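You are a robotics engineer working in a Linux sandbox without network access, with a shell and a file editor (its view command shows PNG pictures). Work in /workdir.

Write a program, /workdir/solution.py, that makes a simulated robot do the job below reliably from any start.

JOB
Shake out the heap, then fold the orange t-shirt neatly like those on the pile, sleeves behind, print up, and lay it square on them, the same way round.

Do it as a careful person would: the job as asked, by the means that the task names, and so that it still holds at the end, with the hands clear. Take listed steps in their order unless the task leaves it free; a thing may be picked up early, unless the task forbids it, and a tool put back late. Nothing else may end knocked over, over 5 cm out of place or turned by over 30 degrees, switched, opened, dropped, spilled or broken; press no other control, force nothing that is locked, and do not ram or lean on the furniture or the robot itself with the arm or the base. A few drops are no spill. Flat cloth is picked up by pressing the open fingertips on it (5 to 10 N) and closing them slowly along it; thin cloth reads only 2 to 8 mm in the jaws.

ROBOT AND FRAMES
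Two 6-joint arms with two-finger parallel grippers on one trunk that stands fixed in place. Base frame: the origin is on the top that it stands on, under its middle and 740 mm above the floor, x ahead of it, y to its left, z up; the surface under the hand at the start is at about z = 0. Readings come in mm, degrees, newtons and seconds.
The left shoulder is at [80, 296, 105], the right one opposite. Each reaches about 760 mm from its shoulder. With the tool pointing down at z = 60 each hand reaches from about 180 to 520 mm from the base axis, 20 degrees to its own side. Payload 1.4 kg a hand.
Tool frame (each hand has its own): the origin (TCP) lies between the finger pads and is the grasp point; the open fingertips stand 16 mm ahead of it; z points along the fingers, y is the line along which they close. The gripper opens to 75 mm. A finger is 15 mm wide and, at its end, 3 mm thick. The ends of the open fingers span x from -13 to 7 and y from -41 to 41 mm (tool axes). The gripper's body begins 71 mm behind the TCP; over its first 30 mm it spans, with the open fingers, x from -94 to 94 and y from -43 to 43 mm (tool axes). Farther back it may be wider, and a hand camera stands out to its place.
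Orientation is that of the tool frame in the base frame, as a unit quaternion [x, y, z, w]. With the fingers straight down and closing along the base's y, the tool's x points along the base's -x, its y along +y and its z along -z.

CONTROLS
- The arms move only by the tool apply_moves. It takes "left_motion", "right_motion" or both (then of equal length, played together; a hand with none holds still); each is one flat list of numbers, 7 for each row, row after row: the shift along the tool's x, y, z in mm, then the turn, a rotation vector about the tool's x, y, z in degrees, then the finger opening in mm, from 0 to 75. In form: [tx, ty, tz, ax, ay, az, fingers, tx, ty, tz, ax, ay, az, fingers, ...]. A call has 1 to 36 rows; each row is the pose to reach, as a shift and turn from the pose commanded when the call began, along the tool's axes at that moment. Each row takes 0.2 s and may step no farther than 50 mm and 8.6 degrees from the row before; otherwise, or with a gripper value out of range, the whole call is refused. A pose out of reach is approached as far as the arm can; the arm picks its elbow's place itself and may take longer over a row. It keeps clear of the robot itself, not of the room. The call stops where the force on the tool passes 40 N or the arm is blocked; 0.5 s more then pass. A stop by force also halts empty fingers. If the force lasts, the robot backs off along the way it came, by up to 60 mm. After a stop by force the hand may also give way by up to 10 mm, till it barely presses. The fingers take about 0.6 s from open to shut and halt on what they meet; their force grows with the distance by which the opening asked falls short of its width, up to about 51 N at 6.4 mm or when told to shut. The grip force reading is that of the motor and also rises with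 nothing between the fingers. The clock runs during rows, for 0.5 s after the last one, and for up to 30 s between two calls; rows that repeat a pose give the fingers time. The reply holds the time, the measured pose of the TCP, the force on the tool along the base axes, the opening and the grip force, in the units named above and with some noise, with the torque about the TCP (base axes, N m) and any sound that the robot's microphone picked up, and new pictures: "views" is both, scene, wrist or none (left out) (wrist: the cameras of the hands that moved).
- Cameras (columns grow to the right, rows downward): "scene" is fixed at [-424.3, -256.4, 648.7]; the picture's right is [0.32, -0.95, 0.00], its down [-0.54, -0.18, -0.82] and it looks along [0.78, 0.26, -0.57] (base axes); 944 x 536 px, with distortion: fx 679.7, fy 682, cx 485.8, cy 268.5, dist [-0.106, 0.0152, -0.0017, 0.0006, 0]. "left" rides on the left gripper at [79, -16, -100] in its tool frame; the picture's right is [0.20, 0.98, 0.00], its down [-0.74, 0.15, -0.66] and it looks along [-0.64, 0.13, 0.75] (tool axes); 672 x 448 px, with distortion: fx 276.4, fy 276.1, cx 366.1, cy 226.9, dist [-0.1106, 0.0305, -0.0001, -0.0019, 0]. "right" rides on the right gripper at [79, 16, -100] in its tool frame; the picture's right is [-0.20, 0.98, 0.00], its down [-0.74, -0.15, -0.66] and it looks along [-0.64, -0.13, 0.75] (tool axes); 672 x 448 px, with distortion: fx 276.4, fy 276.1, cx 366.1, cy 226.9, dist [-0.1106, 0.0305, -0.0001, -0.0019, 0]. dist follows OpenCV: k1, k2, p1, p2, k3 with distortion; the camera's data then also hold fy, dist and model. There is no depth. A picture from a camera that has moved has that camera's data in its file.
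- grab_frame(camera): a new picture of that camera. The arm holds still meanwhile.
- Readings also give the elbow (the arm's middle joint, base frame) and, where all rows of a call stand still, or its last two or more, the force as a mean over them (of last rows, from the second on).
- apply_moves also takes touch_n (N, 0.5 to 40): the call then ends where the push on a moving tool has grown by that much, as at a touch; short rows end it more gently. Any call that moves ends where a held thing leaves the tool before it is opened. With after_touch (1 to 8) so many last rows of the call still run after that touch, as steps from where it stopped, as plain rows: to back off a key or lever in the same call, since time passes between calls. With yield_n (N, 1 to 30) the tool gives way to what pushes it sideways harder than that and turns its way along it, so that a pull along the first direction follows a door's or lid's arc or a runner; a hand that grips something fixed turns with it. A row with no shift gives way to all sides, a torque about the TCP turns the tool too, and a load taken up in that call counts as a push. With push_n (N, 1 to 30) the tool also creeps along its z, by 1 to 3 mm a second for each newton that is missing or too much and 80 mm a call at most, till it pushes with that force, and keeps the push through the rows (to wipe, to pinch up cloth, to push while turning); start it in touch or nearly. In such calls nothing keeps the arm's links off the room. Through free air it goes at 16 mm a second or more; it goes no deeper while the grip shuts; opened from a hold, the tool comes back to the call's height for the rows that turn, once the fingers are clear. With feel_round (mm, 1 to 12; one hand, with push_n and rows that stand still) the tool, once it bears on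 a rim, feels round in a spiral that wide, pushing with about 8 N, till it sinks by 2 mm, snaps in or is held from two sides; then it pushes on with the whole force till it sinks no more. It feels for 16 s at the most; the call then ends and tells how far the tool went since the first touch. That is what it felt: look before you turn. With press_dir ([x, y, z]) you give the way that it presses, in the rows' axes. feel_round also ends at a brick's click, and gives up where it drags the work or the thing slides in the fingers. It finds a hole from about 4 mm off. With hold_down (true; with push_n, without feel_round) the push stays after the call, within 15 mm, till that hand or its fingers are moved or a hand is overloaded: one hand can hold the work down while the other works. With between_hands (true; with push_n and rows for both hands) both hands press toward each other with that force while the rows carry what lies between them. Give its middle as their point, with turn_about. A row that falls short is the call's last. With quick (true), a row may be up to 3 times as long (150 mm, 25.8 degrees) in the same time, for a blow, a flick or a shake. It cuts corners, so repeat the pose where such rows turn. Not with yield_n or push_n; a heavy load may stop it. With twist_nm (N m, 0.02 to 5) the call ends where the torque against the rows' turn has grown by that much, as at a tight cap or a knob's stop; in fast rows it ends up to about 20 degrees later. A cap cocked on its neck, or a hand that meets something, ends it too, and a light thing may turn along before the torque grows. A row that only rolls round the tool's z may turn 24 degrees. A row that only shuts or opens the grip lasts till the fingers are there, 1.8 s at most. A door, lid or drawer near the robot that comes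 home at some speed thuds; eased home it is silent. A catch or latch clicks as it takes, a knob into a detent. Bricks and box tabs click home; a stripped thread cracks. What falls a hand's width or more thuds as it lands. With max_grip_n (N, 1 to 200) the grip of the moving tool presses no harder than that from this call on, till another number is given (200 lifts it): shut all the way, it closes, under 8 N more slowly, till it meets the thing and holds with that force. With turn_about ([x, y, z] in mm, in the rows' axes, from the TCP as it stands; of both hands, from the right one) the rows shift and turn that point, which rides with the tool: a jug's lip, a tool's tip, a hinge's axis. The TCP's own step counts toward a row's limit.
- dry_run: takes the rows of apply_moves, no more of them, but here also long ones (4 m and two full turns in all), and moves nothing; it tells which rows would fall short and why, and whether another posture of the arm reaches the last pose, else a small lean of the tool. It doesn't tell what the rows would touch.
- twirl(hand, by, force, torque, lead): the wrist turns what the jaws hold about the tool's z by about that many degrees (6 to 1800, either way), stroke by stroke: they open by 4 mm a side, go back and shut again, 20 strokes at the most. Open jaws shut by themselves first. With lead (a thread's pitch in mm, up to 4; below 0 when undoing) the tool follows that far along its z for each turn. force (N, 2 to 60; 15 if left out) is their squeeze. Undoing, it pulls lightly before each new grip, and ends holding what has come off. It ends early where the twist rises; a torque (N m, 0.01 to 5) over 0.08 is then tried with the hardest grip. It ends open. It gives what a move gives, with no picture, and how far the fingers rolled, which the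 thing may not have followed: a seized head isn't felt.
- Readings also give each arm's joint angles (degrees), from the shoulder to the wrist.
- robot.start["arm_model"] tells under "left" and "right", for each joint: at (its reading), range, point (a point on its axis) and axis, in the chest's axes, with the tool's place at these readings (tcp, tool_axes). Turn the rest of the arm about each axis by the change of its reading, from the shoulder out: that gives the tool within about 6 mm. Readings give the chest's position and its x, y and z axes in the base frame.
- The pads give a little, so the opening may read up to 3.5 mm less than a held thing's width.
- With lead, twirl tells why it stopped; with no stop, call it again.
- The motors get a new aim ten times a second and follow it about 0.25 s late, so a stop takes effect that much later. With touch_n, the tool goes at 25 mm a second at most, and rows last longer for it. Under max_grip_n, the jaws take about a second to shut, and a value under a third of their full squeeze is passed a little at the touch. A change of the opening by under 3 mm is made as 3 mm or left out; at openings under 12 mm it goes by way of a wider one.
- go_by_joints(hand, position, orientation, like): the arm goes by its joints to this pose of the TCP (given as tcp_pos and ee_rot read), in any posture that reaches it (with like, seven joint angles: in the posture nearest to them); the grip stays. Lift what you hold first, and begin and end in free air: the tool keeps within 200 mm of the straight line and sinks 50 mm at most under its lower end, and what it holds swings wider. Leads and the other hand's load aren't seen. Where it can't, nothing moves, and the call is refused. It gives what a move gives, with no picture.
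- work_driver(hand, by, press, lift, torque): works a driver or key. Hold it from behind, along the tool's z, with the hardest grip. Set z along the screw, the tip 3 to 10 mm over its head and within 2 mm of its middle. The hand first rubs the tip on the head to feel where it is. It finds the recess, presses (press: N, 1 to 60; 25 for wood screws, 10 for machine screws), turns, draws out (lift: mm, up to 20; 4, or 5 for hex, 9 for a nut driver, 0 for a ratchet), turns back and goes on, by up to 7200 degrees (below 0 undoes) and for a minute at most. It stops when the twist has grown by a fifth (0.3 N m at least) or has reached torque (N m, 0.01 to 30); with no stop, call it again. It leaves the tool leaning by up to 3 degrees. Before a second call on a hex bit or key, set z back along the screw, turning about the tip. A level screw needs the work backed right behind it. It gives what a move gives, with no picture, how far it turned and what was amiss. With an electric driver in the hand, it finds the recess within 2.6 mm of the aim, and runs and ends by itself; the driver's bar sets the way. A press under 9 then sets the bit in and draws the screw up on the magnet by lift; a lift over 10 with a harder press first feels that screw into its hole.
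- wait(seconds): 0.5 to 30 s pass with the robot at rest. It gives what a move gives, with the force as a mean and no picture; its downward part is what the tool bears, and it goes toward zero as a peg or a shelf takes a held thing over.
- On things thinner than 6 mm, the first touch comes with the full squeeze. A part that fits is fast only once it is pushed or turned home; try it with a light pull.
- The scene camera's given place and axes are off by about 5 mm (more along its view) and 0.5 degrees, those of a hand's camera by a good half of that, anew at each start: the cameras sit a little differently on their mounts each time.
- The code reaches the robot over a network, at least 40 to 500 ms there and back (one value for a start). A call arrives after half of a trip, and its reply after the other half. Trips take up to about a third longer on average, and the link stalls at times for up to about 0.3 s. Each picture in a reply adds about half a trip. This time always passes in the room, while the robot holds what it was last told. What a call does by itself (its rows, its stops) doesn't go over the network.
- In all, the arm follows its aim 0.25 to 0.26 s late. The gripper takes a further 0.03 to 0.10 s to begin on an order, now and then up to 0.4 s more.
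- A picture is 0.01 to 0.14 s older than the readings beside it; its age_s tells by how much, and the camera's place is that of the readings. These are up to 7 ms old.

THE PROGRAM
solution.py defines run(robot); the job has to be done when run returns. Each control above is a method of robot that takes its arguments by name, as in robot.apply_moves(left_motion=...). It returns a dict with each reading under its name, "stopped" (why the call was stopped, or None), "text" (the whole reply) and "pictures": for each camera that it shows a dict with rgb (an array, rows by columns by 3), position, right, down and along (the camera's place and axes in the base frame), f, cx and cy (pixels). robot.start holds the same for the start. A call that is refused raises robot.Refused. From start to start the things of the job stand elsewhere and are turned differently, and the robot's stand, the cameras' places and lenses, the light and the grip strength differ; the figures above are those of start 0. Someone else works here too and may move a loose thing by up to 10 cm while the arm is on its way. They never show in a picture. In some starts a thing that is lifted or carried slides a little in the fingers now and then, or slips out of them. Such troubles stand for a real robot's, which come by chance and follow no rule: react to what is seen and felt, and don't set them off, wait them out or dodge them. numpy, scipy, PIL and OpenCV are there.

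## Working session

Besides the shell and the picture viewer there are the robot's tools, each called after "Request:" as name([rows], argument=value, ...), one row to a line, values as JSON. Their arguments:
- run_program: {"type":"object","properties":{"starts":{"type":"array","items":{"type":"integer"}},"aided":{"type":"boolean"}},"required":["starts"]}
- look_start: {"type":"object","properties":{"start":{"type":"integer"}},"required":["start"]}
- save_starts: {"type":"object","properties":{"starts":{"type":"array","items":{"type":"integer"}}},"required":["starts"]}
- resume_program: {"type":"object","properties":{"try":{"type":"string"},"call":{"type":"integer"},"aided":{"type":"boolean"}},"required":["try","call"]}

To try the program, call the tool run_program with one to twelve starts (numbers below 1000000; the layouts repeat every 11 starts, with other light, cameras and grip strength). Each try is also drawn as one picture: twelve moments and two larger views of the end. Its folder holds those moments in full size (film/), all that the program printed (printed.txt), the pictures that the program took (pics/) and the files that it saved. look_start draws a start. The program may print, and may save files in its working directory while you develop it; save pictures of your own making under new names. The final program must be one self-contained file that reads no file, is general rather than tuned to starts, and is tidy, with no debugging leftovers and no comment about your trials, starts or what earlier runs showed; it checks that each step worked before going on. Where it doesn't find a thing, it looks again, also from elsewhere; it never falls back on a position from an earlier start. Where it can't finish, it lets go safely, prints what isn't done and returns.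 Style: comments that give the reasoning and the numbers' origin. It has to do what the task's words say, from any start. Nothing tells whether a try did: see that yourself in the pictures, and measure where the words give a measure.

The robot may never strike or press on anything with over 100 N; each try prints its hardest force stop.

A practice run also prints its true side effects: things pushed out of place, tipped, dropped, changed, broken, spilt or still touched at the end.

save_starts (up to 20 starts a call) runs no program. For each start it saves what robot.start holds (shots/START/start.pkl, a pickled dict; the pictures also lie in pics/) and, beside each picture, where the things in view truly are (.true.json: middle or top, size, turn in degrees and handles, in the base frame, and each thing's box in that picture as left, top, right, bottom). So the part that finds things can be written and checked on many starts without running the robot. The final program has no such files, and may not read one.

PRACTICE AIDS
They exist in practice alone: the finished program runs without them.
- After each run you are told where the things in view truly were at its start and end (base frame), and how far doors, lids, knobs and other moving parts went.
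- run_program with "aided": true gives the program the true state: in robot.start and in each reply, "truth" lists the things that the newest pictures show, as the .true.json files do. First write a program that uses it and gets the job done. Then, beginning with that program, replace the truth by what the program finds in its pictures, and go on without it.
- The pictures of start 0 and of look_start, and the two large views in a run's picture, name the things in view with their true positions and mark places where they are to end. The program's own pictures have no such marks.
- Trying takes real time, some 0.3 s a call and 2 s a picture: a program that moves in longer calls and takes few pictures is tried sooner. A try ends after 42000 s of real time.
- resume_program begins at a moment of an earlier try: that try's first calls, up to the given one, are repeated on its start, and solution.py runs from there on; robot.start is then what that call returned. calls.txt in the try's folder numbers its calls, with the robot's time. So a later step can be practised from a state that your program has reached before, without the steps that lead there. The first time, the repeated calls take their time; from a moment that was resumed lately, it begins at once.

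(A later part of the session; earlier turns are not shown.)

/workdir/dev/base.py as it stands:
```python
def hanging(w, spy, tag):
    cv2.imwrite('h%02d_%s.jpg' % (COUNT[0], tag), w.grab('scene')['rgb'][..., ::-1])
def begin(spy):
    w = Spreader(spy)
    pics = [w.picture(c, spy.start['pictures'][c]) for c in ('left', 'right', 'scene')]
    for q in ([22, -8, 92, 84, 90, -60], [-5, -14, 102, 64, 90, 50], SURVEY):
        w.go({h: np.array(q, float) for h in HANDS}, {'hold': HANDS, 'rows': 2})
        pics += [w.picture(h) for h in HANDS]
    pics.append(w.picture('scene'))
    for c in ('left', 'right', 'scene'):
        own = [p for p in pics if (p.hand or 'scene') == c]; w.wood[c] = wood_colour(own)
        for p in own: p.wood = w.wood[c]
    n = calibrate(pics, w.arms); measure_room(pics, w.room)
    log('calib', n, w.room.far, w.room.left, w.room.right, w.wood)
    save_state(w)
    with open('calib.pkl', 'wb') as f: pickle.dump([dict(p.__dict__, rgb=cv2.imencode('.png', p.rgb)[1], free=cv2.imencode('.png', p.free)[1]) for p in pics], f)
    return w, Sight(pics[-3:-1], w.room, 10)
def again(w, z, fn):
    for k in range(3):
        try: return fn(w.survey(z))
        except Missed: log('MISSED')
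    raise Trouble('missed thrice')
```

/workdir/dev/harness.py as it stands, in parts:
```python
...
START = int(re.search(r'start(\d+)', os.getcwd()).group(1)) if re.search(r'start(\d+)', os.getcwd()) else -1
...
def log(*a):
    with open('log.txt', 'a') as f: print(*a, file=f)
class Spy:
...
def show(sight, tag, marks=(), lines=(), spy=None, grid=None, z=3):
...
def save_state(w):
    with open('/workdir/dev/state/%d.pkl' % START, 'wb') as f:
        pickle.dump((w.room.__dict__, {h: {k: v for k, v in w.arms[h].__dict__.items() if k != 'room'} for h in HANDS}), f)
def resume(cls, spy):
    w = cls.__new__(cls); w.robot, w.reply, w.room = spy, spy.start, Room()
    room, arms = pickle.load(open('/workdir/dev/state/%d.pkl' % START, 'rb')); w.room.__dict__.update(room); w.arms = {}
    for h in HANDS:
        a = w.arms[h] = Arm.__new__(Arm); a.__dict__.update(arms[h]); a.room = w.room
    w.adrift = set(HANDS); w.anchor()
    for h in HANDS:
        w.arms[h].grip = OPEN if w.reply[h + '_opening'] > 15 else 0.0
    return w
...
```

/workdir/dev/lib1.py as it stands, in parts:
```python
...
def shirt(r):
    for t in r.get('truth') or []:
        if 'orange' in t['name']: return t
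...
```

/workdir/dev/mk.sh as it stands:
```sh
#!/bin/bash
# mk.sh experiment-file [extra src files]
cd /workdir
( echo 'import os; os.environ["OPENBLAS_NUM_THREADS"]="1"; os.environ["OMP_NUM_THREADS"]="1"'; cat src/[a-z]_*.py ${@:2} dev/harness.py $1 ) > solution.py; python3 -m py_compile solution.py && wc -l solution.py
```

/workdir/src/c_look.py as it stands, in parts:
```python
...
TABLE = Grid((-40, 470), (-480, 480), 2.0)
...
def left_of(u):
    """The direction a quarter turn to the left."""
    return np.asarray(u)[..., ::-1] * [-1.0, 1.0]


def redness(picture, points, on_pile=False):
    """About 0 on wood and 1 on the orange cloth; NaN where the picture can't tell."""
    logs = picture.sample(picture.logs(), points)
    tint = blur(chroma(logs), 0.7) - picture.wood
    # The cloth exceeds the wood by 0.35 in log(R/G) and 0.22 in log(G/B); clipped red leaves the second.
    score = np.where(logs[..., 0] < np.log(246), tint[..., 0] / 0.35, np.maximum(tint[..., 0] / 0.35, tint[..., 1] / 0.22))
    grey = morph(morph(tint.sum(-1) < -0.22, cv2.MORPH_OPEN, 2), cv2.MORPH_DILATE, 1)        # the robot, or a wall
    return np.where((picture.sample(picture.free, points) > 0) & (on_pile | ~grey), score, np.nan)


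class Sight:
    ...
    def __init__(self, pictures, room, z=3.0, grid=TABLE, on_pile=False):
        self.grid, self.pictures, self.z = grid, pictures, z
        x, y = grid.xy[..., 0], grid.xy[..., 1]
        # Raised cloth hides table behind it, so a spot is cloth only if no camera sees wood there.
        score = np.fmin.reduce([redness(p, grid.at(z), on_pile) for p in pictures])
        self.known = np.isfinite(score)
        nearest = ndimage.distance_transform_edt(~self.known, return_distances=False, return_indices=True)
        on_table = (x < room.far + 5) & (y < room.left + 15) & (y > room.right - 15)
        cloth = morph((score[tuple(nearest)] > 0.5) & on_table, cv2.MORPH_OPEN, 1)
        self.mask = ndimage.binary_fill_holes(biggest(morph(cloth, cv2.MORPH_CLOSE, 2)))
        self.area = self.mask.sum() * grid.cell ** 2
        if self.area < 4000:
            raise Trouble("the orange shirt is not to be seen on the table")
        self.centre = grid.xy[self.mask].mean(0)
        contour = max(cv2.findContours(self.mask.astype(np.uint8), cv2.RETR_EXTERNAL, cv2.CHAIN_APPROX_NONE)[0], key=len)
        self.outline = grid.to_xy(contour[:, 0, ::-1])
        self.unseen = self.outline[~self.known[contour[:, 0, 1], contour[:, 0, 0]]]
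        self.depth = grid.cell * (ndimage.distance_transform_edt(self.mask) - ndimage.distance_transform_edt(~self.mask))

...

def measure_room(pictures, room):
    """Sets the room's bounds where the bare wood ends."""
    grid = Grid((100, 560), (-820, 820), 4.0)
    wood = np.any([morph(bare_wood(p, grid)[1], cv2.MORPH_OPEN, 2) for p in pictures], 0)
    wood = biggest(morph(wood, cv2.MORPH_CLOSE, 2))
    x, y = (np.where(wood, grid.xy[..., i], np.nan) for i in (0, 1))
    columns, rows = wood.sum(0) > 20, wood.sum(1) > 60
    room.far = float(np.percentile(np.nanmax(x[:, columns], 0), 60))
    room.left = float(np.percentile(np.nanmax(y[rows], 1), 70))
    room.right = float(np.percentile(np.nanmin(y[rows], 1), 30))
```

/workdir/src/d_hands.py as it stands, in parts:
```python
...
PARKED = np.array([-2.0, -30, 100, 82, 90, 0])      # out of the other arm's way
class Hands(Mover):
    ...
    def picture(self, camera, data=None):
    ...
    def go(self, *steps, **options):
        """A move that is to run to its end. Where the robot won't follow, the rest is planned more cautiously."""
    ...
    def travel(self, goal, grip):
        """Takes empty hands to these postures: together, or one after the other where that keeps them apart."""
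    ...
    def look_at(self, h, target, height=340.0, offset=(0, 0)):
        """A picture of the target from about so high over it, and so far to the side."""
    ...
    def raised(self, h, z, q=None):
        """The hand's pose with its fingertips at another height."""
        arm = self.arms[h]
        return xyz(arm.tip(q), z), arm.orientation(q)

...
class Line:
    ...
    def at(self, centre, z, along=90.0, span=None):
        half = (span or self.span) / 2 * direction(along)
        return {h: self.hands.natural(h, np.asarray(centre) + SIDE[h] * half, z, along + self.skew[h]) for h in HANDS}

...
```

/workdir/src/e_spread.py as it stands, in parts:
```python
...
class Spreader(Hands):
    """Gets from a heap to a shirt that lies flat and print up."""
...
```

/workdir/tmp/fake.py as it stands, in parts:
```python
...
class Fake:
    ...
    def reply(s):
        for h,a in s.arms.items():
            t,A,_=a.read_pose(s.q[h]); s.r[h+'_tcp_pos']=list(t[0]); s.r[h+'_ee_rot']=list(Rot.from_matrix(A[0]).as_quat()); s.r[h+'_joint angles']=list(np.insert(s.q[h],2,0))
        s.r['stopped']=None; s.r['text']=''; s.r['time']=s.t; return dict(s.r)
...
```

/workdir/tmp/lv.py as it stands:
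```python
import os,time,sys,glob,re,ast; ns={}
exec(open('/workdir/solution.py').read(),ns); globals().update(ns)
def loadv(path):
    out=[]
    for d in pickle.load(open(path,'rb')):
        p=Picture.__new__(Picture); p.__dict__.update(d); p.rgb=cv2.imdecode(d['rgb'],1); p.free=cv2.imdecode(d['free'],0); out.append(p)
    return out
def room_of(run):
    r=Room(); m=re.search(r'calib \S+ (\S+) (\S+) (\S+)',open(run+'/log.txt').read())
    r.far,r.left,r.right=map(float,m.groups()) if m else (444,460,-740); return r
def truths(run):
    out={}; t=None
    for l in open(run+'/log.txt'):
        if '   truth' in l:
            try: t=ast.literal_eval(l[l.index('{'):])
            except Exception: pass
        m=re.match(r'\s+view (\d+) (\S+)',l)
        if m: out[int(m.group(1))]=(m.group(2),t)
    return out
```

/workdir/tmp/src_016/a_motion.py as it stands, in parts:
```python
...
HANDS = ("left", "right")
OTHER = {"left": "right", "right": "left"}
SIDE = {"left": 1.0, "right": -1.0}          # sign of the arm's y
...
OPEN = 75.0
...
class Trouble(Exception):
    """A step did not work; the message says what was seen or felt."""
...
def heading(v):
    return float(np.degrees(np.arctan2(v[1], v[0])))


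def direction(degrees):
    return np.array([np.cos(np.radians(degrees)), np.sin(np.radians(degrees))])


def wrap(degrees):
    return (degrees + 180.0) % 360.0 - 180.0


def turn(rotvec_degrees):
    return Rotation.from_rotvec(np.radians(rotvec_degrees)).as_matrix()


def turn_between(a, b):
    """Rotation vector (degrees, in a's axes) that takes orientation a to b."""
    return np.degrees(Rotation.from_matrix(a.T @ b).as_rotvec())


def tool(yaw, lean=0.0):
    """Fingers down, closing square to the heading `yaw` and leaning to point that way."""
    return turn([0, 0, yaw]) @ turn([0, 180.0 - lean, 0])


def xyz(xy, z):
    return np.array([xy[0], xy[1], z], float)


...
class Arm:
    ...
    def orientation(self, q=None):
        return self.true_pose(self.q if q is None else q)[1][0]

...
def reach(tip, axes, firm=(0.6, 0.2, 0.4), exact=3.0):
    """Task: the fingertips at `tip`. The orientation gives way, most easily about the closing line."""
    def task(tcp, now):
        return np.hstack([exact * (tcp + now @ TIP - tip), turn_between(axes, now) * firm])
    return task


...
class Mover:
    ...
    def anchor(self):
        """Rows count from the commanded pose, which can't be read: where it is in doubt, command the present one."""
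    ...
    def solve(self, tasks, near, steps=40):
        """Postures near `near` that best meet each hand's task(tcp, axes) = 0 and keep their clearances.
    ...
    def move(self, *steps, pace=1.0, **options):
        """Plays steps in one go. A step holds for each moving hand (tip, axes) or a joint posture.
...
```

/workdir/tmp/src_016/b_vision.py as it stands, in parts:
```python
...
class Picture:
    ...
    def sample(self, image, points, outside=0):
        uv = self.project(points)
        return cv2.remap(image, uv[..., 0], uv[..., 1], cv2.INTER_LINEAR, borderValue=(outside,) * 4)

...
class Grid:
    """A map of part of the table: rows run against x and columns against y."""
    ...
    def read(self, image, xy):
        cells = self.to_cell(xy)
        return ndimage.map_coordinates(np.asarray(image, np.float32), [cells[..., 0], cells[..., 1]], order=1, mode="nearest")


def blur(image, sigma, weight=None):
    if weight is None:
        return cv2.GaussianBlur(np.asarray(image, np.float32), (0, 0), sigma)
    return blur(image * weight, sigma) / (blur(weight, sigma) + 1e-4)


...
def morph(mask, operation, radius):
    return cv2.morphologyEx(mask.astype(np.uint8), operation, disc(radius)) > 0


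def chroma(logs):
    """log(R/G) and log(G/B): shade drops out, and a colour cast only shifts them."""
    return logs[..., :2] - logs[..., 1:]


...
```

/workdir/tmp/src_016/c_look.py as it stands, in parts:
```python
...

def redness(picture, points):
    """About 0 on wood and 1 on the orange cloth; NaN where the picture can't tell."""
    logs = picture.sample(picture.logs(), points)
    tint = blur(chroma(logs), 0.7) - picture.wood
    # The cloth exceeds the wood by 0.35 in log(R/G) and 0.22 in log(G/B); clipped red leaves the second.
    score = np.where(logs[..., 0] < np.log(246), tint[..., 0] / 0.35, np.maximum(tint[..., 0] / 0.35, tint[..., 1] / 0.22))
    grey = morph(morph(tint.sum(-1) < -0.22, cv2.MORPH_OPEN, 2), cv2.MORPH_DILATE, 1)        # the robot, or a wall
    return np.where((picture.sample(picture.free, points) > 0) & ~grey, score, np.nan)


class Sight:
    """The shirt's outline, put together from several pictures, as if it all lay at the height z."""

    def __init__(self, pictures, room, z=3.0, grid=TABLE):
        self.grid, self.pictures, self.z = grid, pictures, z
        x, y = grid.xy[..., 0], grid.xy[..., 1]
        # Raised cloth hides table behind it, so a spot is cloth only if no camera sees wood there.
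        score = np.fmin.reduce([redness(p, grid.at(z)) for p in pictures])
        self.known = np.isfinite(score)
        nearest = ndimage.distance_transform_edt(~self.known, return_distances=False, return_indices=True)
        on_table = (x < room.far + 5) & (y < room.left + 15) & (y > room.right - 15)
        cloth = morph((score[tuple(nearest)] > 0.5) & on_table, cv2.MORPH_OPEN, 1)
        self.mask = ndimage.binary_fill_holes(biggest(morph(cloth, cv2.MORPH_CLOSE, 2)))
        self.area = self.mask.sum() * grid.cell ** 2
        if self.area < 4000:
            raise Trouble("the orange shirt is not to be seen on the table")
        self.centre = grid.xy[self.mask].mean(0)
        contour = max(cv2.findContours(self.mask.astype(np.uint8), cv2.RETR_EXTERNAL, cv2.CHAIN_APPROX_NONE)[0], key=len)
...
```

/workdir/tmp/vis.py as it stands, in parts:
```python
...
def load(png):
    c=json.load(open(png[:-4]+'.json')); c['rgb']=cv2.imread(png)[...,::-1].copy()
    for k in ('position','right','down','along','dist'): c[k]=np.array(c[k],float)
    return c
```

View /workdir/tmp/m1.jpg

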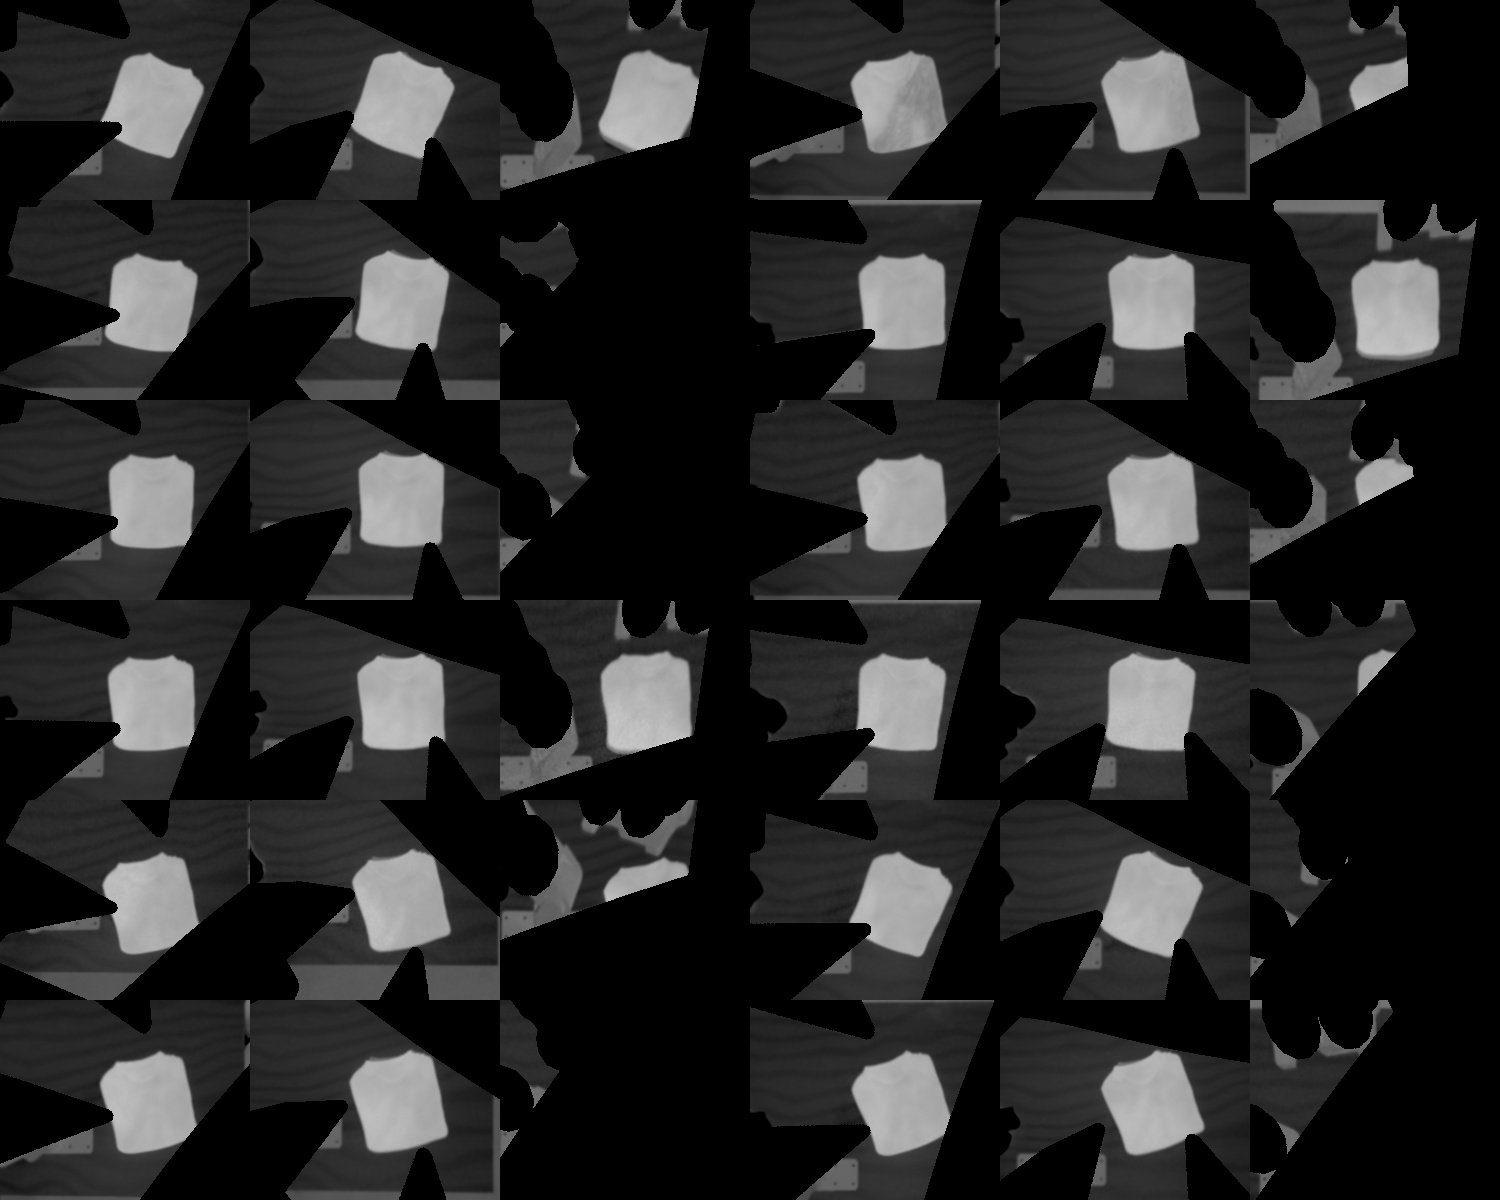

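```bash
cd /workdir && mkdir -p tmp/src_017 && cp src/* tmp/src_017/ && cat tmp/fake.py && cat tmp/t29.py | head -40 && grep -h '^strip half' runs/016_start*/log.txt && python3 - <<'E'
import pickle,numpy as np
s=pickle.load(open('/workdir/shots/0/start.pkl','rb')); print(s['arm_model']['right']['range'])
E
grep '^#' runs/017_start5/log.txt | grep wall | cut -c1-50 | sed -n 1,200p | awk '{printf "%s %s %s | ", $1,$5,$6} END{print ""}'
```

```text
# a kinematic stand-in for the robot, to catch programming errors and to look at planned paths
import pickle,numpy as np
from scipy.spatial.transform import Rotation as Rot
class Fake:
    class Refused(Exception): pass
    def __init__(s,ns,st=0):
        s.ns=ns; s.start=pickle.load(open(f'/workdir/shots/{st}/start.pkl','rb')); s.r=dict(s.start); s.r.pop('truth',None)
        s.arms={h:ns['Arm'](h,s.start,ns['Room']()) for h in ns['HANDS']}; s.q={h:a.zero.copy() for h,a in s.arms.items()}
        s.cmd={h:a.commanded for h,a in s.arms.items()}; s.t=0; s.worst=(1e9,)
    def ik(s,h,p,R):
        a=s.arms[h]; q=s.q[h].copy(); probe=np.vstack([np.zeros(6),.02*np.eye(6)])
        for _ in range(30):
            t,A,_=a.read_pose(q+probe); m=np.hstack([t-p,3*s.ns['turn_between'](R,A)])
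            if np.abs(m[0]).max()<.05: break
            J=(m[1:]-m[0])/.02; d=np.linalg.solve(J@J.T+.01*np.eye(6),-J@m[0]); q=np.clip(q+d*min(1,15/np.abs(d).max()),a.limits[:,0]-2,a.limits[:,1]+2)
        if np.abs(m[0]).max()>3: print('  IK miss',h,m[0].round(1),q.round())
        s.q[h]=q
    def reply(s):
        for h,a in s.arms.items():
            t,A,_=a.read_pose(s.q[h]); s.r[h+'_tcp_pos']=list(t[0]); s.r[h+'_ee_rot']=list(Rot.from_matrix(A[0]).as_quat()); s.r[h+'_joint angles']=list(np.insert(s.q[h],2,0))
        s.r['stopped']=None; s.r['text']=''; s.r['time']=s.t; return dict(s.r)
    def go_by_joints(s,**k): return s.reply()
    def grab_frame(s,camera): return s.reply()
    def wait(s,seconds): return s.reply()
    def apply_moves(s,**k):
        T={h:np.reshape(k[h+'_motion'],(-1,7)) for h in s.arms if h+'_motion' in k}; n=len(next(iter(T.values()))); base=dict(s.cmd); lim=3 if k.get('quick') else 1
        for i in range(n):
            for h,t in T.items():
                p=base[h][0]+base[h][1]@t[i,:3]; R=base[h][1]@s.ns['turn'](t[i,3:6])
                if np.linalg.norm(p-s.cmd[h][0])>50*lim or np.linalg.norm(s.ns['turn_between'](s.cmd[h][1],R))>8.6*lim or not 0<=t[i,6]<=75: raise s.Refused('row %d %s'%(i,t[i]))
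                s.cmd[h]=(p,R); s.ik(h,p,R); s.r[h+'_opening']=max(t[i,6],3)
            for h in T:
                a=s.arms[h]; a.room=s.room if hasattr(s,'room') else a.room; o=s.arms[s.ns['OTHER'][h]].balls(s.q[s.ns['OTHER'][h]])[None,:,:3]
                c=a.crowding(s.q[h][None],a.true_pose(s.q[h])[2],a.read_pose(s.q[h])[2],o)[0]
                if c.max()>6: print('  crowd',h,'row',i,'of',n,round(c.max()),'idx',c.argmax(),a.tip(s.q[h]).round())
        s.t+=.2*n+.5; return s.reply()
from lv import *
from fake import Fake
open('log.txt','w'); f=Fake(ns); spy=Spy(f); w=Spreader(spy); w.room.far=445; w.room.left=462; w.room.right=-740; f.room=w.room; t=time.time()
ns['show']=lambda *a,**k: None
ns['hanging']=lambda *a,**k: None
ns['side_shot']=lambda *a,**k: None
def view(run,k,z=3): return Sight(loadv('/workdir/runs/%s/v%02d.pkl'%(run,k)),w.room,z)
def T(name,fn):
    print('--',name); w.travel(dict.fromkeys(HANDS,SURVEY),OPEN); t0=f.t
    try: fn()
    except Exception: traceback.print_exc()
    print('   time %.0f'%(f.t-t0), [w.arms[h].tip().round() for h in HANDS])
def synth(centre,up,size,z=12,grid=TABLE):
    s=Sight.__new__(Sight); s.grid=grid; rel=grid.xy-centre; s.mask=(np.abs(rel@up)<size[0]/2)&(np.abs(rel@left_of(up))<size[1]/2); s.area=s.mask.sum()*4
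    s.depth=2*(ndimage.distance_transform_edt(s.mask)-ndimage.distance_transform_edt(~s.mask)); return s
if __name__=='__main__':
  for r,k in ((2,4),(13,5),(3,7),(7,7)):
    s=view('016_start%d'%r,k); fl=Flat(s); T('side %s'%fl.face_up,lambda: w.lay_crosswise(fl,-84 if fl.face_up else 128))
  s=view('012_start15',6,6); fl=Flat(s); print(fl.open,fl.face_up); T('fold1 again',lambda: w.lay_crosswise(fl,-84))
  for v in ('t',''): T('fold2',lambda: second_fold(w,s,spy,v))
  s=view('012_start15',7,8)
  for v in 'LH': T('half',lambda: half_fold(w,s,spy,v)); print([w.arms[h].orientation()[:,2].round(2) for h in HANDS])
  s=synth(np.array([295,-190.]),direction(90),(200,175)); pk=Packet(s,direction(90))
  for x,y,a in [(179,-508,-22),(134,-521,14),(220,-482,2),(80,-512,14),(214,-496,21)]:
    T('tow %d %d %d'%(x,y,a),lambda: tow(w,s,pk,np.array([x,y*1.]),direction(a),[180],41,55,40,spy,.9))
    cen=np.array([x,y*1.]); g=Grid((x - 220, x + 220), (y - 220, y + 280), 2.0)
    for off,da in (((10,-25),-10),((15,25),10),((25,0),0)):
        s2=synth(cen+off,direction(a+da),(200,175),grid=g); T('nudge',lambda: nudge(w,s2,Packet(s2,direction(a)),cen,direction(a),spy))
strip half 80 length 391 misfit 2.0 [230. 234. 217. 220. 222.]
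strip half 84 length 388 misfit 3.0 [148. 144. 154. 159. 161.]
strip half 81 length 390 misfit 2.0 [215. 214. 222. 224. 219.]
strip half 73 length 384 misfit 2.2 [204. 191. 175. 183. 187.]
strip half 82 length 393 misfit 1.5 [223. 230. 223. 224. 224.]
strip half 89 length 387 misfit 1.5 [169. 150. 152. 159. 162.]
strip half 85 length 386 misfit 2.6 [215. 227. 217. 222. 226.]
strip half 84 length 382 misfit 2.9 [182. 184. 169. 163. 156.]
strip half 84 length 392 misfit 1.5 [196. 253. 217. 216. 214.]
strip half 81 length 387 misfit 1.8 [162. 174. 180. 184. 180.]
[[-148.0, 173.0], [-88.0, 118.0], [0.0, 0.0], [2.0, 175.0], [-88.0, 88.0], [2.0, 178.0], [-118.0, 118.0]]
#1 t=0.9 wall=2 | #2 t=1.9 wall=4 | #3 t=5.6 wall=14 | #6 t=11.5 wall=32 | #9 t=15.3 wall=44 | #13 t=27.2 wall=78 | #14 t=29.5 wall=157 | #15 t=32.0 wall=273 | #16 t=36.4 wall=391 | #17 t=39.2 wall=442 | #18 t=43.7 wall=524 | #19 t=45.5 wall=555 | #20 t=49.4 wall=569 | #21 t=50.8 wall=572 | #24 t=58.3 wall=587 | #25 t=60.0 wall=600 | #26 t=62.5 wall=648 | #27 t=65.6 wall=710 | #28 t=68.1 wall=756 | #29 t=69.1 wall=777 | #30 t=74.5 wall=868 | #31 t=76.3 wall=893 | #32 t=81.8 wall=906 | #33 t=83.1 wall=909 | #36 t=93.0 wall=926 | #37 t=96.5 wall=932 | #38 t=98.2 wall=943 | #39 t=100.7 wall=990 | #40 t=105.7 wall=1069 | #41 t=110.1 wall=1131 | #42 t=111.2 wall=1144 | #43 t=112.9 wall=1167 | #44 t=118.6 wall=1254 | #45 t=120.5 wall=1282 | #46 t=126.6 wall=1295 | #47 t=127.9 wall=1296 | #50 t=135.5 wall=1311 | #51 t=137.2 wall=1324 | #52 t=139.7 wall=1369 | #53 t=142.3 wall=1414 | #55 t=145.9 wall=1473 | #56 t=148.2 wall=1501 | #57 t=153.8 wall=1510 | #58 t=155.1 wall=1513 | #61 t=164.9 wall=1531 | #62 t=167.1 wall=1559 | #63 t=169.7 wall=1618 | #64 t=173.7 wall=1705 | #66 t=177.4 wall=1789 | #67 t=179.3 wall=1832 |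 #68 t=186.8 wall=1850 | #69 t=188.2 wall=1853 | #72 t=192.8 wall=1863 | #73 t=194.1 wall=1865 | #75 t=196.4 wall=1871 | #76 t=197.7 wall=1873 | #79 t=203.4 wall=1887 | #80 t=205.2 wall=1890 | #81 t=206.9 wall=1897 | #82 t=209.3 wall=1936 | #83 t=211.9 wall=1998 | #86 t=218.4 wall=2173 | #89 t=222.3 wall=2292 | #90 t=224.7 wall=2351 | #91 t=230.8 wall=2361 | #92 t=232.1 wall=2364 | #94 t=240.4 wall=2377 | #95 t=241.7 wall=2379 | #98 t=244.5 wall=2387 | #99 t=246.3 wall=2409 | #100 t=248.0 wall=2449 | #101 t=250.4 wall=2517 | #102 t=252.6 wall=2584 | #103 t=255.0 wall=2635 | #104 t=262.4 wall=2647 | #105 t=263.7 wall=2650 | #107 t=272.3 wall=2667 | #108 t=273.6 wall=2669 | #111 t=276.1 wall=2676 | #112 t=277.9 wall=2688 | #113 t=279.5 wall=2725 | #114 t=281.9 wall=2812 | #115 t=283.7 wall=2919 | #116 t=286.2 wall=3023 | #117 t=293.5 wall=3038 | #118 t=294.8 wall=3042 | #120 t=303.5 wall=3062 | #121 t=304.8 wall=3065 | 
```

```bash
cd /workdir && python3 - <<'E'
import re
p='src/c_look.py'; s=open(p).read()
old=s[s.index('def redness('):s.index('        self.known = np.isfinite(score)')]
new='''def redness(picture, points):
    """About 0 on wood and 1 on the orange cloth; NaN where the picture can't tell."""
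    logs = picture.sample(picture.logs(), points)
    tint = blur(chroma(logs), 0.7) - picture.wood
    # The cloth exceeds the wood by 0.35 in log(R/G) and 0.22 in log(G/B); clipped red leaves the second.
    score = np.where(logs[..., 0] < np.log(246), tint[..., 0] / 0.35, np.maximum(tint[..., 0] / 0.35, tint[..., 1] / 0.22))
    grey = (tint.sum(-1) < -0.22) & ~morph(tint.sum(-1) < -0.6, cv2.MORPH_DILATE, 3)        # the robot, or a wall
    grey = morph(morph(grey, cv2.MORPH_OPEN, 2), cv2.MORPH_DILATE, 1)
    return np.where((picture.sample(picture.free, points) > 0) & ~grey, score, np.nan)


def blueness(picture, points):
    """Over 0.5 on the pile's top, which exceeds the wood by 0.75 in log(B/R); the robot and the walls reach 0.5."""
    logs = picture.sample(picture.logs(), points)
    excess = (picture.wood - blur(chroma(logs), 0.7)).sum(-1) + 0.15 * (logs[..., 2] > np.log(250))
    return np.where(picture.sample(picture.free, points) > 0, excess - 0.08, np.nan)


class Sight:
    """A shirt's outline, put together from several pictures, as if it all lay at the height z."""

    def __init__(self, pictures, room, z=3.0, grid=TABLE, colour=redness):
        self.grid, self.pictures, self.z = grid, pictures, z
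        x, y = grid.xy[..., 0], grid.xy[..., 1]
        # Raised cloth hides table behind it, so a spot is cloth only if no camera sees wood there.
        score = np.fmin.reduce([colour(p, grid.at(z)) for p in pictures])
'''
s=s.replace(old,new).replace('''raise Trouble("the orange shirt is not to be seen on the table")''','''raise Trouble("the %s is not to be seen on the table" % ("orange shirt" if colour is redness else "pile"))''')
s=s.replace('''def measure_room(''','''class Box:
    """The smallest rectangle round a folded shirt; `up` is that side's way which is nearest to the given one."""

    def __init__(self, sight, up=None):
        xy = sight.grid.xy[sight.mask]

        def bounds(u):
            return np.percentile(xy @ np.array([u, left_of(u)]).T, [1, 99], axis=0)

        ways = direction((0 if up is None else heading(up)) + np.arange(-45, 45, 1.0)).T
        self.up = min(ways, key=lambda u: np.prod(np.ptp(bounds(u), axis=0)))
        if up is None:
            # The shoulders slope, so the outline stays farthest from the corners at the collar's end.
            ways = direction(heading(self.up) + np.arange(0, 360, 90)).T
            self.up = min(ways, key=lambda u: sum(sight.grid.read(sight.depth, np.array(
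                [[bounds(u)[1, 0], b] for b in bounds(u)[:, 1]]) @ [u, left_of(u)])))
        low, high = bounds(self.up)
        self.centre, self.size = (low + high) / 2 @ [self.up, left_of(self.up)], (high - low) / 0.98 + 3
        self.fill = sight.area / np.prod(self.size)

    def corners(self):
        return self.centre + np.array([[-1, -1], [-1, 1], [1, 1], [1, -1]]) * self.size / 2 @ [self.up, left_of(self.up)]


def measure_room(''')
open(p,'w').write(s)
E
cat > src/f_pile.py <<'E'


# ---------------------------------------------------------------- the pile

PILE_TOP = 41.0             # two folded shirts, from the parallax of their top
TURN_RADIUS = 260.0         # two fingertips 80 mm apart steer a pile this wide down to a radius of about 130 mm


def along_arcs(pose, side, length, bend):
    """Where pushes take a pose (x, y, heading): `side` is their course from its heading, `bend` their turn."""
    chord = length * np.sinc(bend / 360.0)
    course = np.radians(pose[..., 2] + side + bend / 2)
    return np.stack([pose[..., 0] + chord * np.cos(course), pose[..., 1] + chord * np.sin(course), pose[..., 2] + bend], -1)


class Pusher(Spreader):
    """Finds the pile, and slides it over the table with the open fingertips against its lowest shirt."""

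    def inspect(self, spot, z, colour):
        """A close look from above at a folded shirt, from more sides where a part of its outline is hidden."""
        pictures = []
        for offset in ((40, 0), (-50, 30), (0, -60)):
            h = "left" if spot[1] > 0 else "right"
            pictures.append(self.look_at(h, xyz(spot, z), 340, offset))
            grid = Grid((spot[0] - 260, spot[0] + 260), (spot[1] - 260, spot[1] + 260), 2.0)
            sight = Sight(pictures, self.room, z, grid, colour)
            if len(pictures) > 1 and len(sight.unseen) < 25:
                break
            spot = sight.centre
        self.anchor()
        return sight

    def find_pile(self, guess, up=None):
        """The pile's top; where it is not at the guessed place, the whole table is searched."""
        places = np.linspace(self.room.right + 220, self.room.left - 220, 4)
        for spot in ([] if guess is None else [guess]) + [np.array([220.0, y]) for y in places]:
            try:
                sight = self.inspect(spot, PILE_TOP - 5, blueness)
                if np.linalg.norm(sight.centre - spot) > 70:
                    sight = self.inspect(sight.centre, PILE_TOP - 5, blueness)
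            except Trouble:
                self.anchor()
                continue
            box = Box(sight, up)
            show(sight, 'pile', [box.centre + 80 * box.up], [box.corners()], spy=self.robot, grid=Grid((spot[0] - 200, spot[0] + 200), (spot[1] - 280, spot[1] + 280), 1.0), z=36)
            log('pile', box.centre, '%.0f' % heading(box.up), box.size, '%.2f' % box.fill, [(t['name'][7:11], t['centre'][:2], t['yaw'] + 90) for t in self.reply.get('truth', []) if 'folded' in t['name']])
            if box.fill > 0.85 and 140 < box.size.min() and box.size.max() < 240:
                return box
        raise Trouble("the pile is not to be seen")

    def pile_crowding(self, poses, half, keep_off):
        """By how much the pile, at its worst pose, comes too near the robot, the table's ends or these points."""
        up = direction(poses[:, 2]).T
        reach_x, reach_y = np.abs(up) @ half, np.abs(up) @ half[::-1]
        misses = [poses[:, 0] + reach_x + 12 - self.room.far, poses[:, 1] + reach_y - self.room.left,
                  self.room.right - poses[:, 1] + reach_y, reach_x - poses[:, 0] - 60]
        feet = [[x, side * y] for x in (20, 100) for y in range(200, 401, 40) for side in (1, -1)]
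        points = np.vstack([feet, [[115, 300], [115, -300], [55, 0], [40, 40], [40, -40]], keep_off])[:, None] - poses[:, :2]
        local = np.abs(np.stack([(points * up).sum(-1), (points * left_of(up)).sum(-1)], -1))
        return max(np.max(misses), (half + 6 - local).min(-1).max(), 0.0)

    def push_postures(self, pose, half, side, length, bend):
        """The hand and the postures for one push, from 25 mm short of the pile on, and their cost."""
        shares = np.linspace(0, 1, 2 + int(length / 60))
        poses = along_arcs(pose, side, shares * length, shares * bend)
        poses = np.vstack([along_arcs(pose, side, -25.0, 0.0), poses])
        behind, found = half[side // 90 % 2] + 10, []
        # The fingers lean toward the pile, so that only their tips touch it; their backs slope by 20 degrees.
        for h, (face, lean) in itertools.product(HANDS, ((180, -25), (0, 45))):
            tips = poses[:, :2] - behind * direction(poses[:, 2] + side).T
            outward = heading(tips[0] - self.arms[h].base)
            roll = wrap(poses[0, 2] + side + face - outward)
            if abs(roll) > 135 or np.linalg.norm(tips - self.arms[h].base, axis=1).max() > 560:
                continue
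            q, path, worst = {OTHER[h]: PARKED, h: np.array([-SIDE[h] * outward, 5, 115, 50, 90, np.clip(SIDE[h] * roll, -110, 110)])}, [], 0.0
            for tip, course in zip(tips, poses[:, 2] + side):
                axes = tool(course + face, lean)
                upright = tool(course + face, lean + (25 if lean < 0 else -25))

                def task(tcp, now):
                    # The tips lie level and square to the course; the lean may go, but only down to upright.
                    across = now[:, :, 1] @ np.array([xyz(direction(course), 0), [0, 0, 1]]).T
                    return np.hstack([reach(xyz(tip, 7), axes, (0, 0.15, 0))(tcp, now), 200 * across,
                                      np.maximum(turn_between(upright, now)[:, 1:2] * np.sign(lean), 0)])

                q, cost = self.solve({h: task}, q)
                path, worst = path + [q], max(worst, cost)
            found.append((worst, h, path))
        return min(found, key=lambda f: f[0], default=(np.inf, None, None))

    def plan_push(self, pose, half, goal, slack, keep_off):
        """The first of the best two pushes that take the pile to the goal; `slack` weighs x, y and heading."""
        moves = np.array([(side, length, share * min(np.degrees(length / TURN_RADIUS), 32)) for side in range(0, 360, 90)
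                          for length in range(10, 440, 10) for share in np.linspace(-1, 1, 7)])
        effort = 0.6 + moves[:, 1] / 400 + (moves[:, 2] / 30) ** 2
        firsts = along_arcs(pose, *moves.T)
        shares = np.linspace(0, 1, 9)[1:]

        def crowding(start, move):
            return self.pile_crowding(along_arcs(start, move[0], shares * move[1], shares * move[2]), half, keep_off)

        allowed = self.pile_crowding(pose[None], half, keep_off) + 1
        free = [i for i in range(len(moves)) if crowding(pose, moves[i]) <= allowed]
        ends = np.concatenate([firsts[free, None], along_arcs(firsts[free, None], *moves.T)], 1)
        costs = (((ends - goal) / slack) ** 2).sum(-1) + effort[free, None] + np.r_[0, effort]
        tried = {}

        def postures(start, move):
            key = (move[0], *np.round(np.r_[start, move[1:]] / [25, 25, 8, 30, 8]))         # near pushes fare alike
            if key not in tried:
                tried[key] = self.push_postures(start, half, int(move[0]), *move[1:])[0]
            return tried[key] < 120

        for i, j in zip(*np.unravel_index(np.argsort(costs, axis=None)[:4000], costs.shape)):
            first, second = moves[free[i]], moves[j - 1] if j else None
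            if second is not None and crowding(firsts[free[i]], second) > allowed or len(tried) > 40:
                continue
            if postures(pose, first) and (second is None or postures(firsts[free[i]], second)):
                log('  push plan', first, second, '%.1f' % costs[i, j], len(tried))
                return first
        raise Trouble("no hand can slide the pile to its place")

    def slide(self, pose, half, goal, slack, locate, keep_off=np.zeros((0, 2))):
        """Slides the pile to the goal, push by push; locate(expected pose) looks where it has got to."""
        for _ in range(8):
            goal = np.array([*goal[:2], pose[2] + wrap(goal[2] - pose[2])])
            if np.linalg.norm((pose - goal) / slack) < 1.5:
                return pose
            side, length, bend = self.plan_push(pose, half, goal, slack, keep_off)
            cost, h, path = self.push_postures(pose, half, int(side), length, bend)
            log('  push', h, '%.0f' % cost, 'expect', along_arcs(pose, side, length, bend))
            self.travel(self.postures({h: self.raised(h, 110, path[0][h])}, path[0]), OPEN)
            self.go({h: path[0][h], "straight": True, "pace": 0.6}, {h: path[0][h], "rows": 2})
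            self.go(*[{h: q[h], "straight": True, "pace": 0.35} for q in path[1:]])
            hanging(self, self.robot, 'push')
            back = self.arms[h].tip()[:2] - 22 * direction(pose[2] + side + bend)
            self.go(*[{h: (xyz(back, z), self.arms[h].orientation()), "pace": 0.6} for z in (12, 110)])
            pose = locate(along_arcs(pose, side, length, bend))
        raise Trouble("the pile could not be slid to its place")
E
cat > dev/e12.py <<'E'
LIMIT = 1e9
def pose_of(box): return np.array([*box.centre, heading(box.up)])
def experiment(spy):
    w, s = begin(spy)
    try: guess = Sight(w.calib, w.room, 36, Grid((-60, 470), (-800, 800), 4.0), blueness).centre
    except Trouble: guess = None
    log('guess', guess)
    box = w.find_pile(guess); home = pose_of(box); half = box.size / 2 + 4
    locate = lambda p: pose_of(w.find_pile(p[:2], direction(p[2])))
    goal = np.array([275., -310 if home[1] < -300 else -300, -8]); 
    p = w.slide(home, half, goal, np.array([14., 14, 6]), locate, s.outline[::6]); log('AT WORK', p)
    p = w.slide(p, half, home, np.array([9., 9, 5]), locate, s.outline[::6]); log('HOME', p, home)
E
python3 - <<'E'
p='/workdir/dev/base.py'; s=open(p).read()
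s=s.replace("    save_state(w)\n","    save_state(w); w.calib = pics\n"); open(p,'w').write(s)
p='/workdir/dev/harness.py'; s=open(p).read()
s=s.replace("for h in HANDS}), f)","for h in HANDS}, w.wood), f)").replace("room, arms = pickle.load(open('/workdir/dev/state/%d.pkl' % START, 'rb')); w.room.__dict__.update(room); w.arms = {}",
"room, arms, *more = pickle.load(open('/workdir/dev/state/%d.pkl' % START, 'rb')); w.room.__dict__.update(room); w.arms = {}; w.middle = 0.0\n    w.wood = more[0] if more else {(p['hand'] or 'scene'): p['wood'] for p in pickle.load(open('/workdir/runs/017_start%d/calib.pkl' % START, 'rb'))}")
open(p,'w').write(s)
p='/workdir/dev/base.py'; s=open(p).read(); s=s.replace("w = Spreader(spy)","w = Pusher(spy)"); open(p,'w').write(s)
E
mkdir -p dev/state017 && cp dev/state/* dev/state017/ && dev/mk.sh dev/e12.py dev/base.py
cd tmp && cat > t31.py <<'E'
from lv import *
from fake import Fake
import json
open('log.txt','w'); f=Fake(ns); spy=Spy(f); w=Pusher(spy); w.room.far=445; w.room.left=462; w.room.right=-740; f.room=w.room
ns['show']=lambda *a,**k: None; ns['hanging']=lambda *a,**k: None; ns['log']=print
if len(sys.argv)<2:
  for s in (0,2,3,5,6,7,8,9,10,11,13,15):
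    run='/workdir/runs/013_start%d'%s; ps=loadv(run+'/v01.pkl')[:2]
    t=[t for f_ in glob.glob('/workdir/shots/%d/pics/*scene.true.json'%s) for t in json.load(open(f_))['things'] if 'blue' in t['name']][0]; c=np.array(t['centre'][:2])
    si=Sight(ps,w.room,36,Grid((c[0]-260,c[0]+260),(c[1]-260,c[1]+260),2.0),blueness); b=Box(si); u=direction(t['yaw']+90)
    try: g=Sight(loadv('/workdir/runs/017_start%d/calib.pkl'%s),w.room,36,Grid((-60, 470), (-800, 800), 4.0), blueness).centre-c
    except Trouble: g=None
    print(s,(b.centre-c)@np.array([u,left_of(u)]).T,'%.0f'%wrap(heading(b.up)-heading(u)),b.size,'%.2f'%b.fill,len(si.unseen),g)
else:
  for home in [(179,-508,-22),(134,-521,14),(220,-482,2),(80,-512,14),(214,-496,21),(114,-507,-9)]:
    print('--',home); t=time.time(); home=np.array(home,float); half=np.array([98,89.])
    try:
        p=w.slide(home,half,np.array([270.,-170,-8]),np.array([14.,14,6]),lambda p:p); print('AT',p,time.time()-t)
        p=w.slide(p,half,home,np.array([9.,9,5]),lambda p:p); print('HOME',p,time.time()-t)
    except Trouble as e: print(e,time.time()-t)
E
python3 t31.py; python3 t31.py 1
```

```text
1384 solution.py
0 [-6.9 -6.1] -1 [178.8 164.7] 0.94 1 [-26.9   2.1]
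2 [-4.8  1.7] 0 [180.2 164.9] 0.95 0 [1.8 6. ]
3 [-5.6 -2.4] 0 [176.8 164.3] 0.94 7 [25.1  3.2]
5 [-5.4 -4.3] 0 [181.  164.4] 0.94 0 [-12.5   4.7]
6 [-2.5 -2.1] 0 [175.8 164.4] 0.95 0 [10.7 14.6]
7 [-7.5 -5.2] 0 [178.7 164.7] 0.94 0 [11.   2.6]
8 [-6.9 -3. ] -1 [178.5 165.4] 0.95 8 [-22.3  -1.7]
9 [-6.5  0.3] 0 [181.9 166.3] 0.94 0 [-23.1  10.6]
10 [-5.6 -1. ] 0 [175.7 165.4] 0.94 0 [31.6  9.6]
11 [-6.6 -3.1] -1 [178.8 163.3] 0.94 1 [-15.6  17.6]
13 [-4.6  4.1] 0 [179.7 166.8] 0.94 0 [ 2.9 16.1]
15 [-7.3 -1.2] 0 [179.8 165. ] 0.94 0 [-11.3  11. ]
-- (179, -508, -22)
no hand can slide the pile to its place 2.92222261428833
-- (134, -521, 14)
no hand can slide the pile to its place 2.5561411380767822
-- (220, -482, 2)
no hand can slide the pile to its place 2.644737720489502
-- (80, -512, 14)
  push plan [  0. 210.   0.] [ 90.  290.  -21.3] 3.1 7
  push right 7 expect [ 283.8 -461.2   14. ]
  crowd left row 0 of 24 9 idx 9 [300. 245. 107.]
  crowd right row 0 of 24 10 idx 9 [ 301. -256.  108.]
#3 apply 24 rows t=5.3 wall=9  | l [231. 306. 241.] F[-0.  1. -1.] o75.0 g0 | r [ -48. -544.  126.] F[ 0.  0. -0.] o75.0 g0
#4 apply 6 rows t=7.0 wall=9  | r [ -48. -544.   23.] F[ 0.  0. -0.] o75.0 g0
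#5 apply 20 rows t=11.5 wall=9  | r [ 175. -489.   23.] F[ 0.  0. -0.] o75.0 g0
#6 apply 5 rows t=13.0 wall=9  | r [ 154. -494.  126.] F[ 0.  0. -0.] o75.0 g0
  push plan [ 90.  290.  -21.3] None 1.9 1
  push right 50 expect [ 267.  -173.4   -7.3]
#7 apply 33 rows t=20.1 wall=10  | l [231. 306. 241.] F[-0.  1. -1.] o75.0 g0 | r [ 313. -577.  126.] F[ 0.  0. -0.] o75.0 g0
#8 apply 6 rows t=21.8 wall=10  | r [ 313. -577.   23.] F[ 0.  0. -0.] o75.0 g0
#9 apply 27 rows t=27.7 wall=10  | r [ 254. -276.   23.] F[ 0.  0. -0.] o75.0 g0
#10 apply 5 rows t=29.2 wall=10  | r [ 251. -297.  126.] F[ 0.  0. -0.] o75.0 g0
AT [ 267.  -173.4   -7.3] 1.7562625408172607
  push plan [270.  360.  -10.7] [180.  110.   24.2] 5.6 14
  push right 0 expect [ 188.2 -524.1  -18. ]
#11 apply 27 rows t=35.1 wall=11  | l [231. 306. 241.] F[-0.  1. -1.] o75.0 g0 | r [282. -52. 126.] F[ 0.  0. -0.] o75.0 g0
#12 apply 6 rows t=36.8 wall=11  | r [283. -47.  22.] F[ 0.  0. -0.] o75.0 g0
#13 apply 30 rows t=43.3 wall=11  | r [ 220. -426.   23.] F[ 0.  0. -0.] o75.0 g0
#14 apply 5 rows t=44.8 wall=11  | r [ 227. -405.  126.] F[ 0.  0. -0.] o75.0 g0
  push plan [180.  130.   28.6] [ 0.  20.   2.9] 2.5 2
  push right 26 expect [  59.8 -515.8   10.6]
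#15 apply 22 rows t=49.7 wall=12  | l [231. 306. 241.] F[-0.  1. -1.] o75.0 g0 | r [ 311. -564.  126.] F[ 0.  0. -0.] o75.0 g0
#16 apply 6 rows t=51.4 wall=12  | r [ 311. -564.   23.] F[ 0.  0. -0.] o75.0 g0
#17 apply 18 rows t=55.5 wall=12  | r [ 170. -495.   23.] F[ 0.  0. -0.] o75.0 g0
#18 apply 5 rows t=57.0 wall=12  | r [ 192. -491.  126.] F[ 0.  0. -0.] o75.0 g0
  push plan [ 0.  20.   2.9] None 0.7 1
  push right 9 expect [  79.3 -511.6   13.6]
#19 apply 31 rows t=63.7 wall=12  | l [231. 306. 241.] F[-0.  1. -1.] o75.0 g0 | r [ -69. -540.  126.] F[ 0.  0. -0.] o75.0 g0
#20 apply 6 rows t=65.4 wall=12  | r [ -69. -540.   23.] F[ 0.  0. -0.] o75.0 g0
#21 apply 6 rows t=67.1 wall=12  | r [ -27. -538.   23.] F[ 0.  0. -0.] o75.0 g0
#22 apply 6 rows t=68.8 wall=12  | r [ -47. -542.  126.] F[ 0.  0. -0.] o75.0 g0
HOME [  79.3 -511.6   13.6] 4.35102915763855
-- (214, -496, 21)
  push plan [ 0.  80.  -5.9] [ 90.  300.  -21.3] 2.9 2
  push right 0 expect [ 290.  -471.2   15.1]
#23 apply 3 rows t=69.9 wall=13  | l [231. 306. 241.] F[-0.  1. -1.] o75.0 g0 | r [  86. -545.  126.] F[ 0.  0. -0.] o75.0 g0
#24 apply 6 rows t=71.6 wall=13  | r [  86. -545.   23.] F[ 0.  0. -0.] o75.0 g0
#25 apply 8 rows t=73.7 wall=13  | r [ 182. -501.   23.] F[ 0.  0. -0.] o75.0 g0
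#26 apply 5 rows t=75.2 wall=13  | r [ 161. -506.  126.] F[ 0.  0. -0.] o75.0 g0
  push plan [ 90.  300.  -21.3] None 2.1 1
  push right 91 expect [ 266.8 -173.8   -6.2]
#27 apply 32 rows t=82.1 wall=14  | l [231. 306. 241.] F[-0.  1. -1.] o75.0 g0 | r [ 321. -586.  125.] F[ 0.  0. -0.] o75.0 g0
#28 apply 6 rows t=83.8 wall=14  | r [ 321. -586.   22.] F[ 0.  0. -0.] o75.0 g0
#29 apply 29 rows t=90.1 wall=14  | r [ 256. -276.   23.] F[ 0.  0. -0.] o75.0 g0
#30 apply 5 rows t=91.6 wall=14  | r [ 253. -298.  126.] F[ 0.  0. -0.] o75.0 g0
AT [ 266.8 -173.8   -6.2] 1.350426197052002
no hand can slide the pile to its place 3.559617042541504
-- (114, -507, -9)
no hand can slide the pile to its place 2.933734178543091
```

```bash
cd /workdir/tmp && cat > t32.py <<'E'
from lv import *
from fake import Fake
open('log.txt','w'); f=Fake(ns); spy=Spy(f); w=Pusher(spy); w.room.far=445; w.room.left=462; w.room.right=-740; f.room=w.room
half=np.array([98,89.])
for side in (90,270,0,180):
  for th in (-15,0,15):
    print('side',side,'theta',th)
    for x in ((300,270,240,215) if side in (90,270) else (270,240,215,170,120,80)):
        row=[]
        for y in ((-120,-180,-240,-300,-360,-420,-480,-520) if side in (90,270) else (-180,-470,-520)):
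            c,h,_=w.push_postures(np.array([x,y,th],float),half,side,10.,0.); row.append('%6.0f%s'%(c,(h or '-')[0]))
        print('   x',x,*row)
E
python3 t32.py
```

```text
side 90 theta -15
   x 300      0r      0r      0r      0r      0r      8r    183r    644r
   x 270      0r      0r      0r      0r      0r      8r    201r    671r
   x 240      0r      0r      0r      0r      0r      9r    219r    699r
   x 215     97r    986r     24r      0r      0r     10r    234r    721r
side 90 theta 0
   x 300      0r      0r      0r      0r      0r      9r    196r    651r
   x 270      0r      0r      0r      0r      0r      9r    214r    679r
   x 240      0r      0r      0r      0r      0r     10r    233r    708r
   x 215      0r      0r      0r      0r      0r     10r    248r    730r
side 90 theta 15
   x 300     84r     98r    121r     58r     20r      9r    142r    627r
   x 270      0r      0r      0r      0r      0r      6r    158r    627r
   x 240      0r      0r      0r      0r      0r      7r    175r    634r
   x 215      0r      0r      0r      0r      0r      7r    190r    651r
side 270 theta -15
   x 300      4r      3l      1l     57r    120r     99r     85r     60r
   x 270      1l      0l      0r      0r      0r      0r      0r      0r
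   x 240      0l      0l      0r      0r      0r      0r      0r      0r
   x 215      0l      0r      0r      0r      0r      0r      0r      0r
side 270 theta 0
   x 300      0l      0r      0r      0r      0r      0r      0r      0r
   x 270      0l      0r      0r      0r      0r      0r      0r      0r
   x 240      0l      0r      0r      0r      0r      0r      0r      0r
   x 215      0l      0r      0r      0r      0r      0r      0r      0r
side 270 theta 15
   x 300      0r      0r      0r      0r      0r      0r      0r      0r
   x 270      0r      0r      0r      0r      0r      0r      0r      0r
   x 240      0r      0r      0r      0r      0r      0r      0r      0r
   x 215      0r      0r      0r      0r     24r    986r     97r    146r
side 0 theta -15
   x 270     25r    335r      1r
   x 240   1601r   2728r      9r
   x 215   3878l   5872r     22r
   x 170   6503r   9124r    142r
   x 120   1124l   4237r      0r
   x 80      0l    149r      0r
side 0 theta 0
   x 270   1030l      8r      0r
   x 240   4943l    298r      0r
   x 215  11050l   1307r      0r
   x 170  14648r   1840r      0r
   x 120   4898l    146r      0r
   x 80      7r      0r      0r
side 0 theta 15
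   x 270   1766l      0r      0r
   x 240   5625l      0r      0r
   x 215  14608l      0r      0r
   x 170  22613r      0r      0r
   x 120  10309r      0r      3r
   x 80    670r      0r     11r
side 180 theta -15
   x 270   1287r   1287r   1287r
   x 240    605r    490r    443r
   x 215    304r    217r    184r
   x 170     26r     13r     12r
   x 120      3r      1r      0r
   x 80      0r      0r      0r
side 180 theta 0
   x 270   1193r   1193r   1193r
   x 240    621r    575r    527r
   x 215    322r    285r    249r
   x 170     32r     23r     17r
   x 120      3r      3r      2r
   x 80      0r      0r      0r
side 180 theta 15
   x 270   1287r   1287r   1287r
   x 240    538r    563r    515r
   x 215    253r    271r    236r
   x 170     16r     19r     15r
   x 120      1r      2r      2r
   x 80      0l      0r      0r
```

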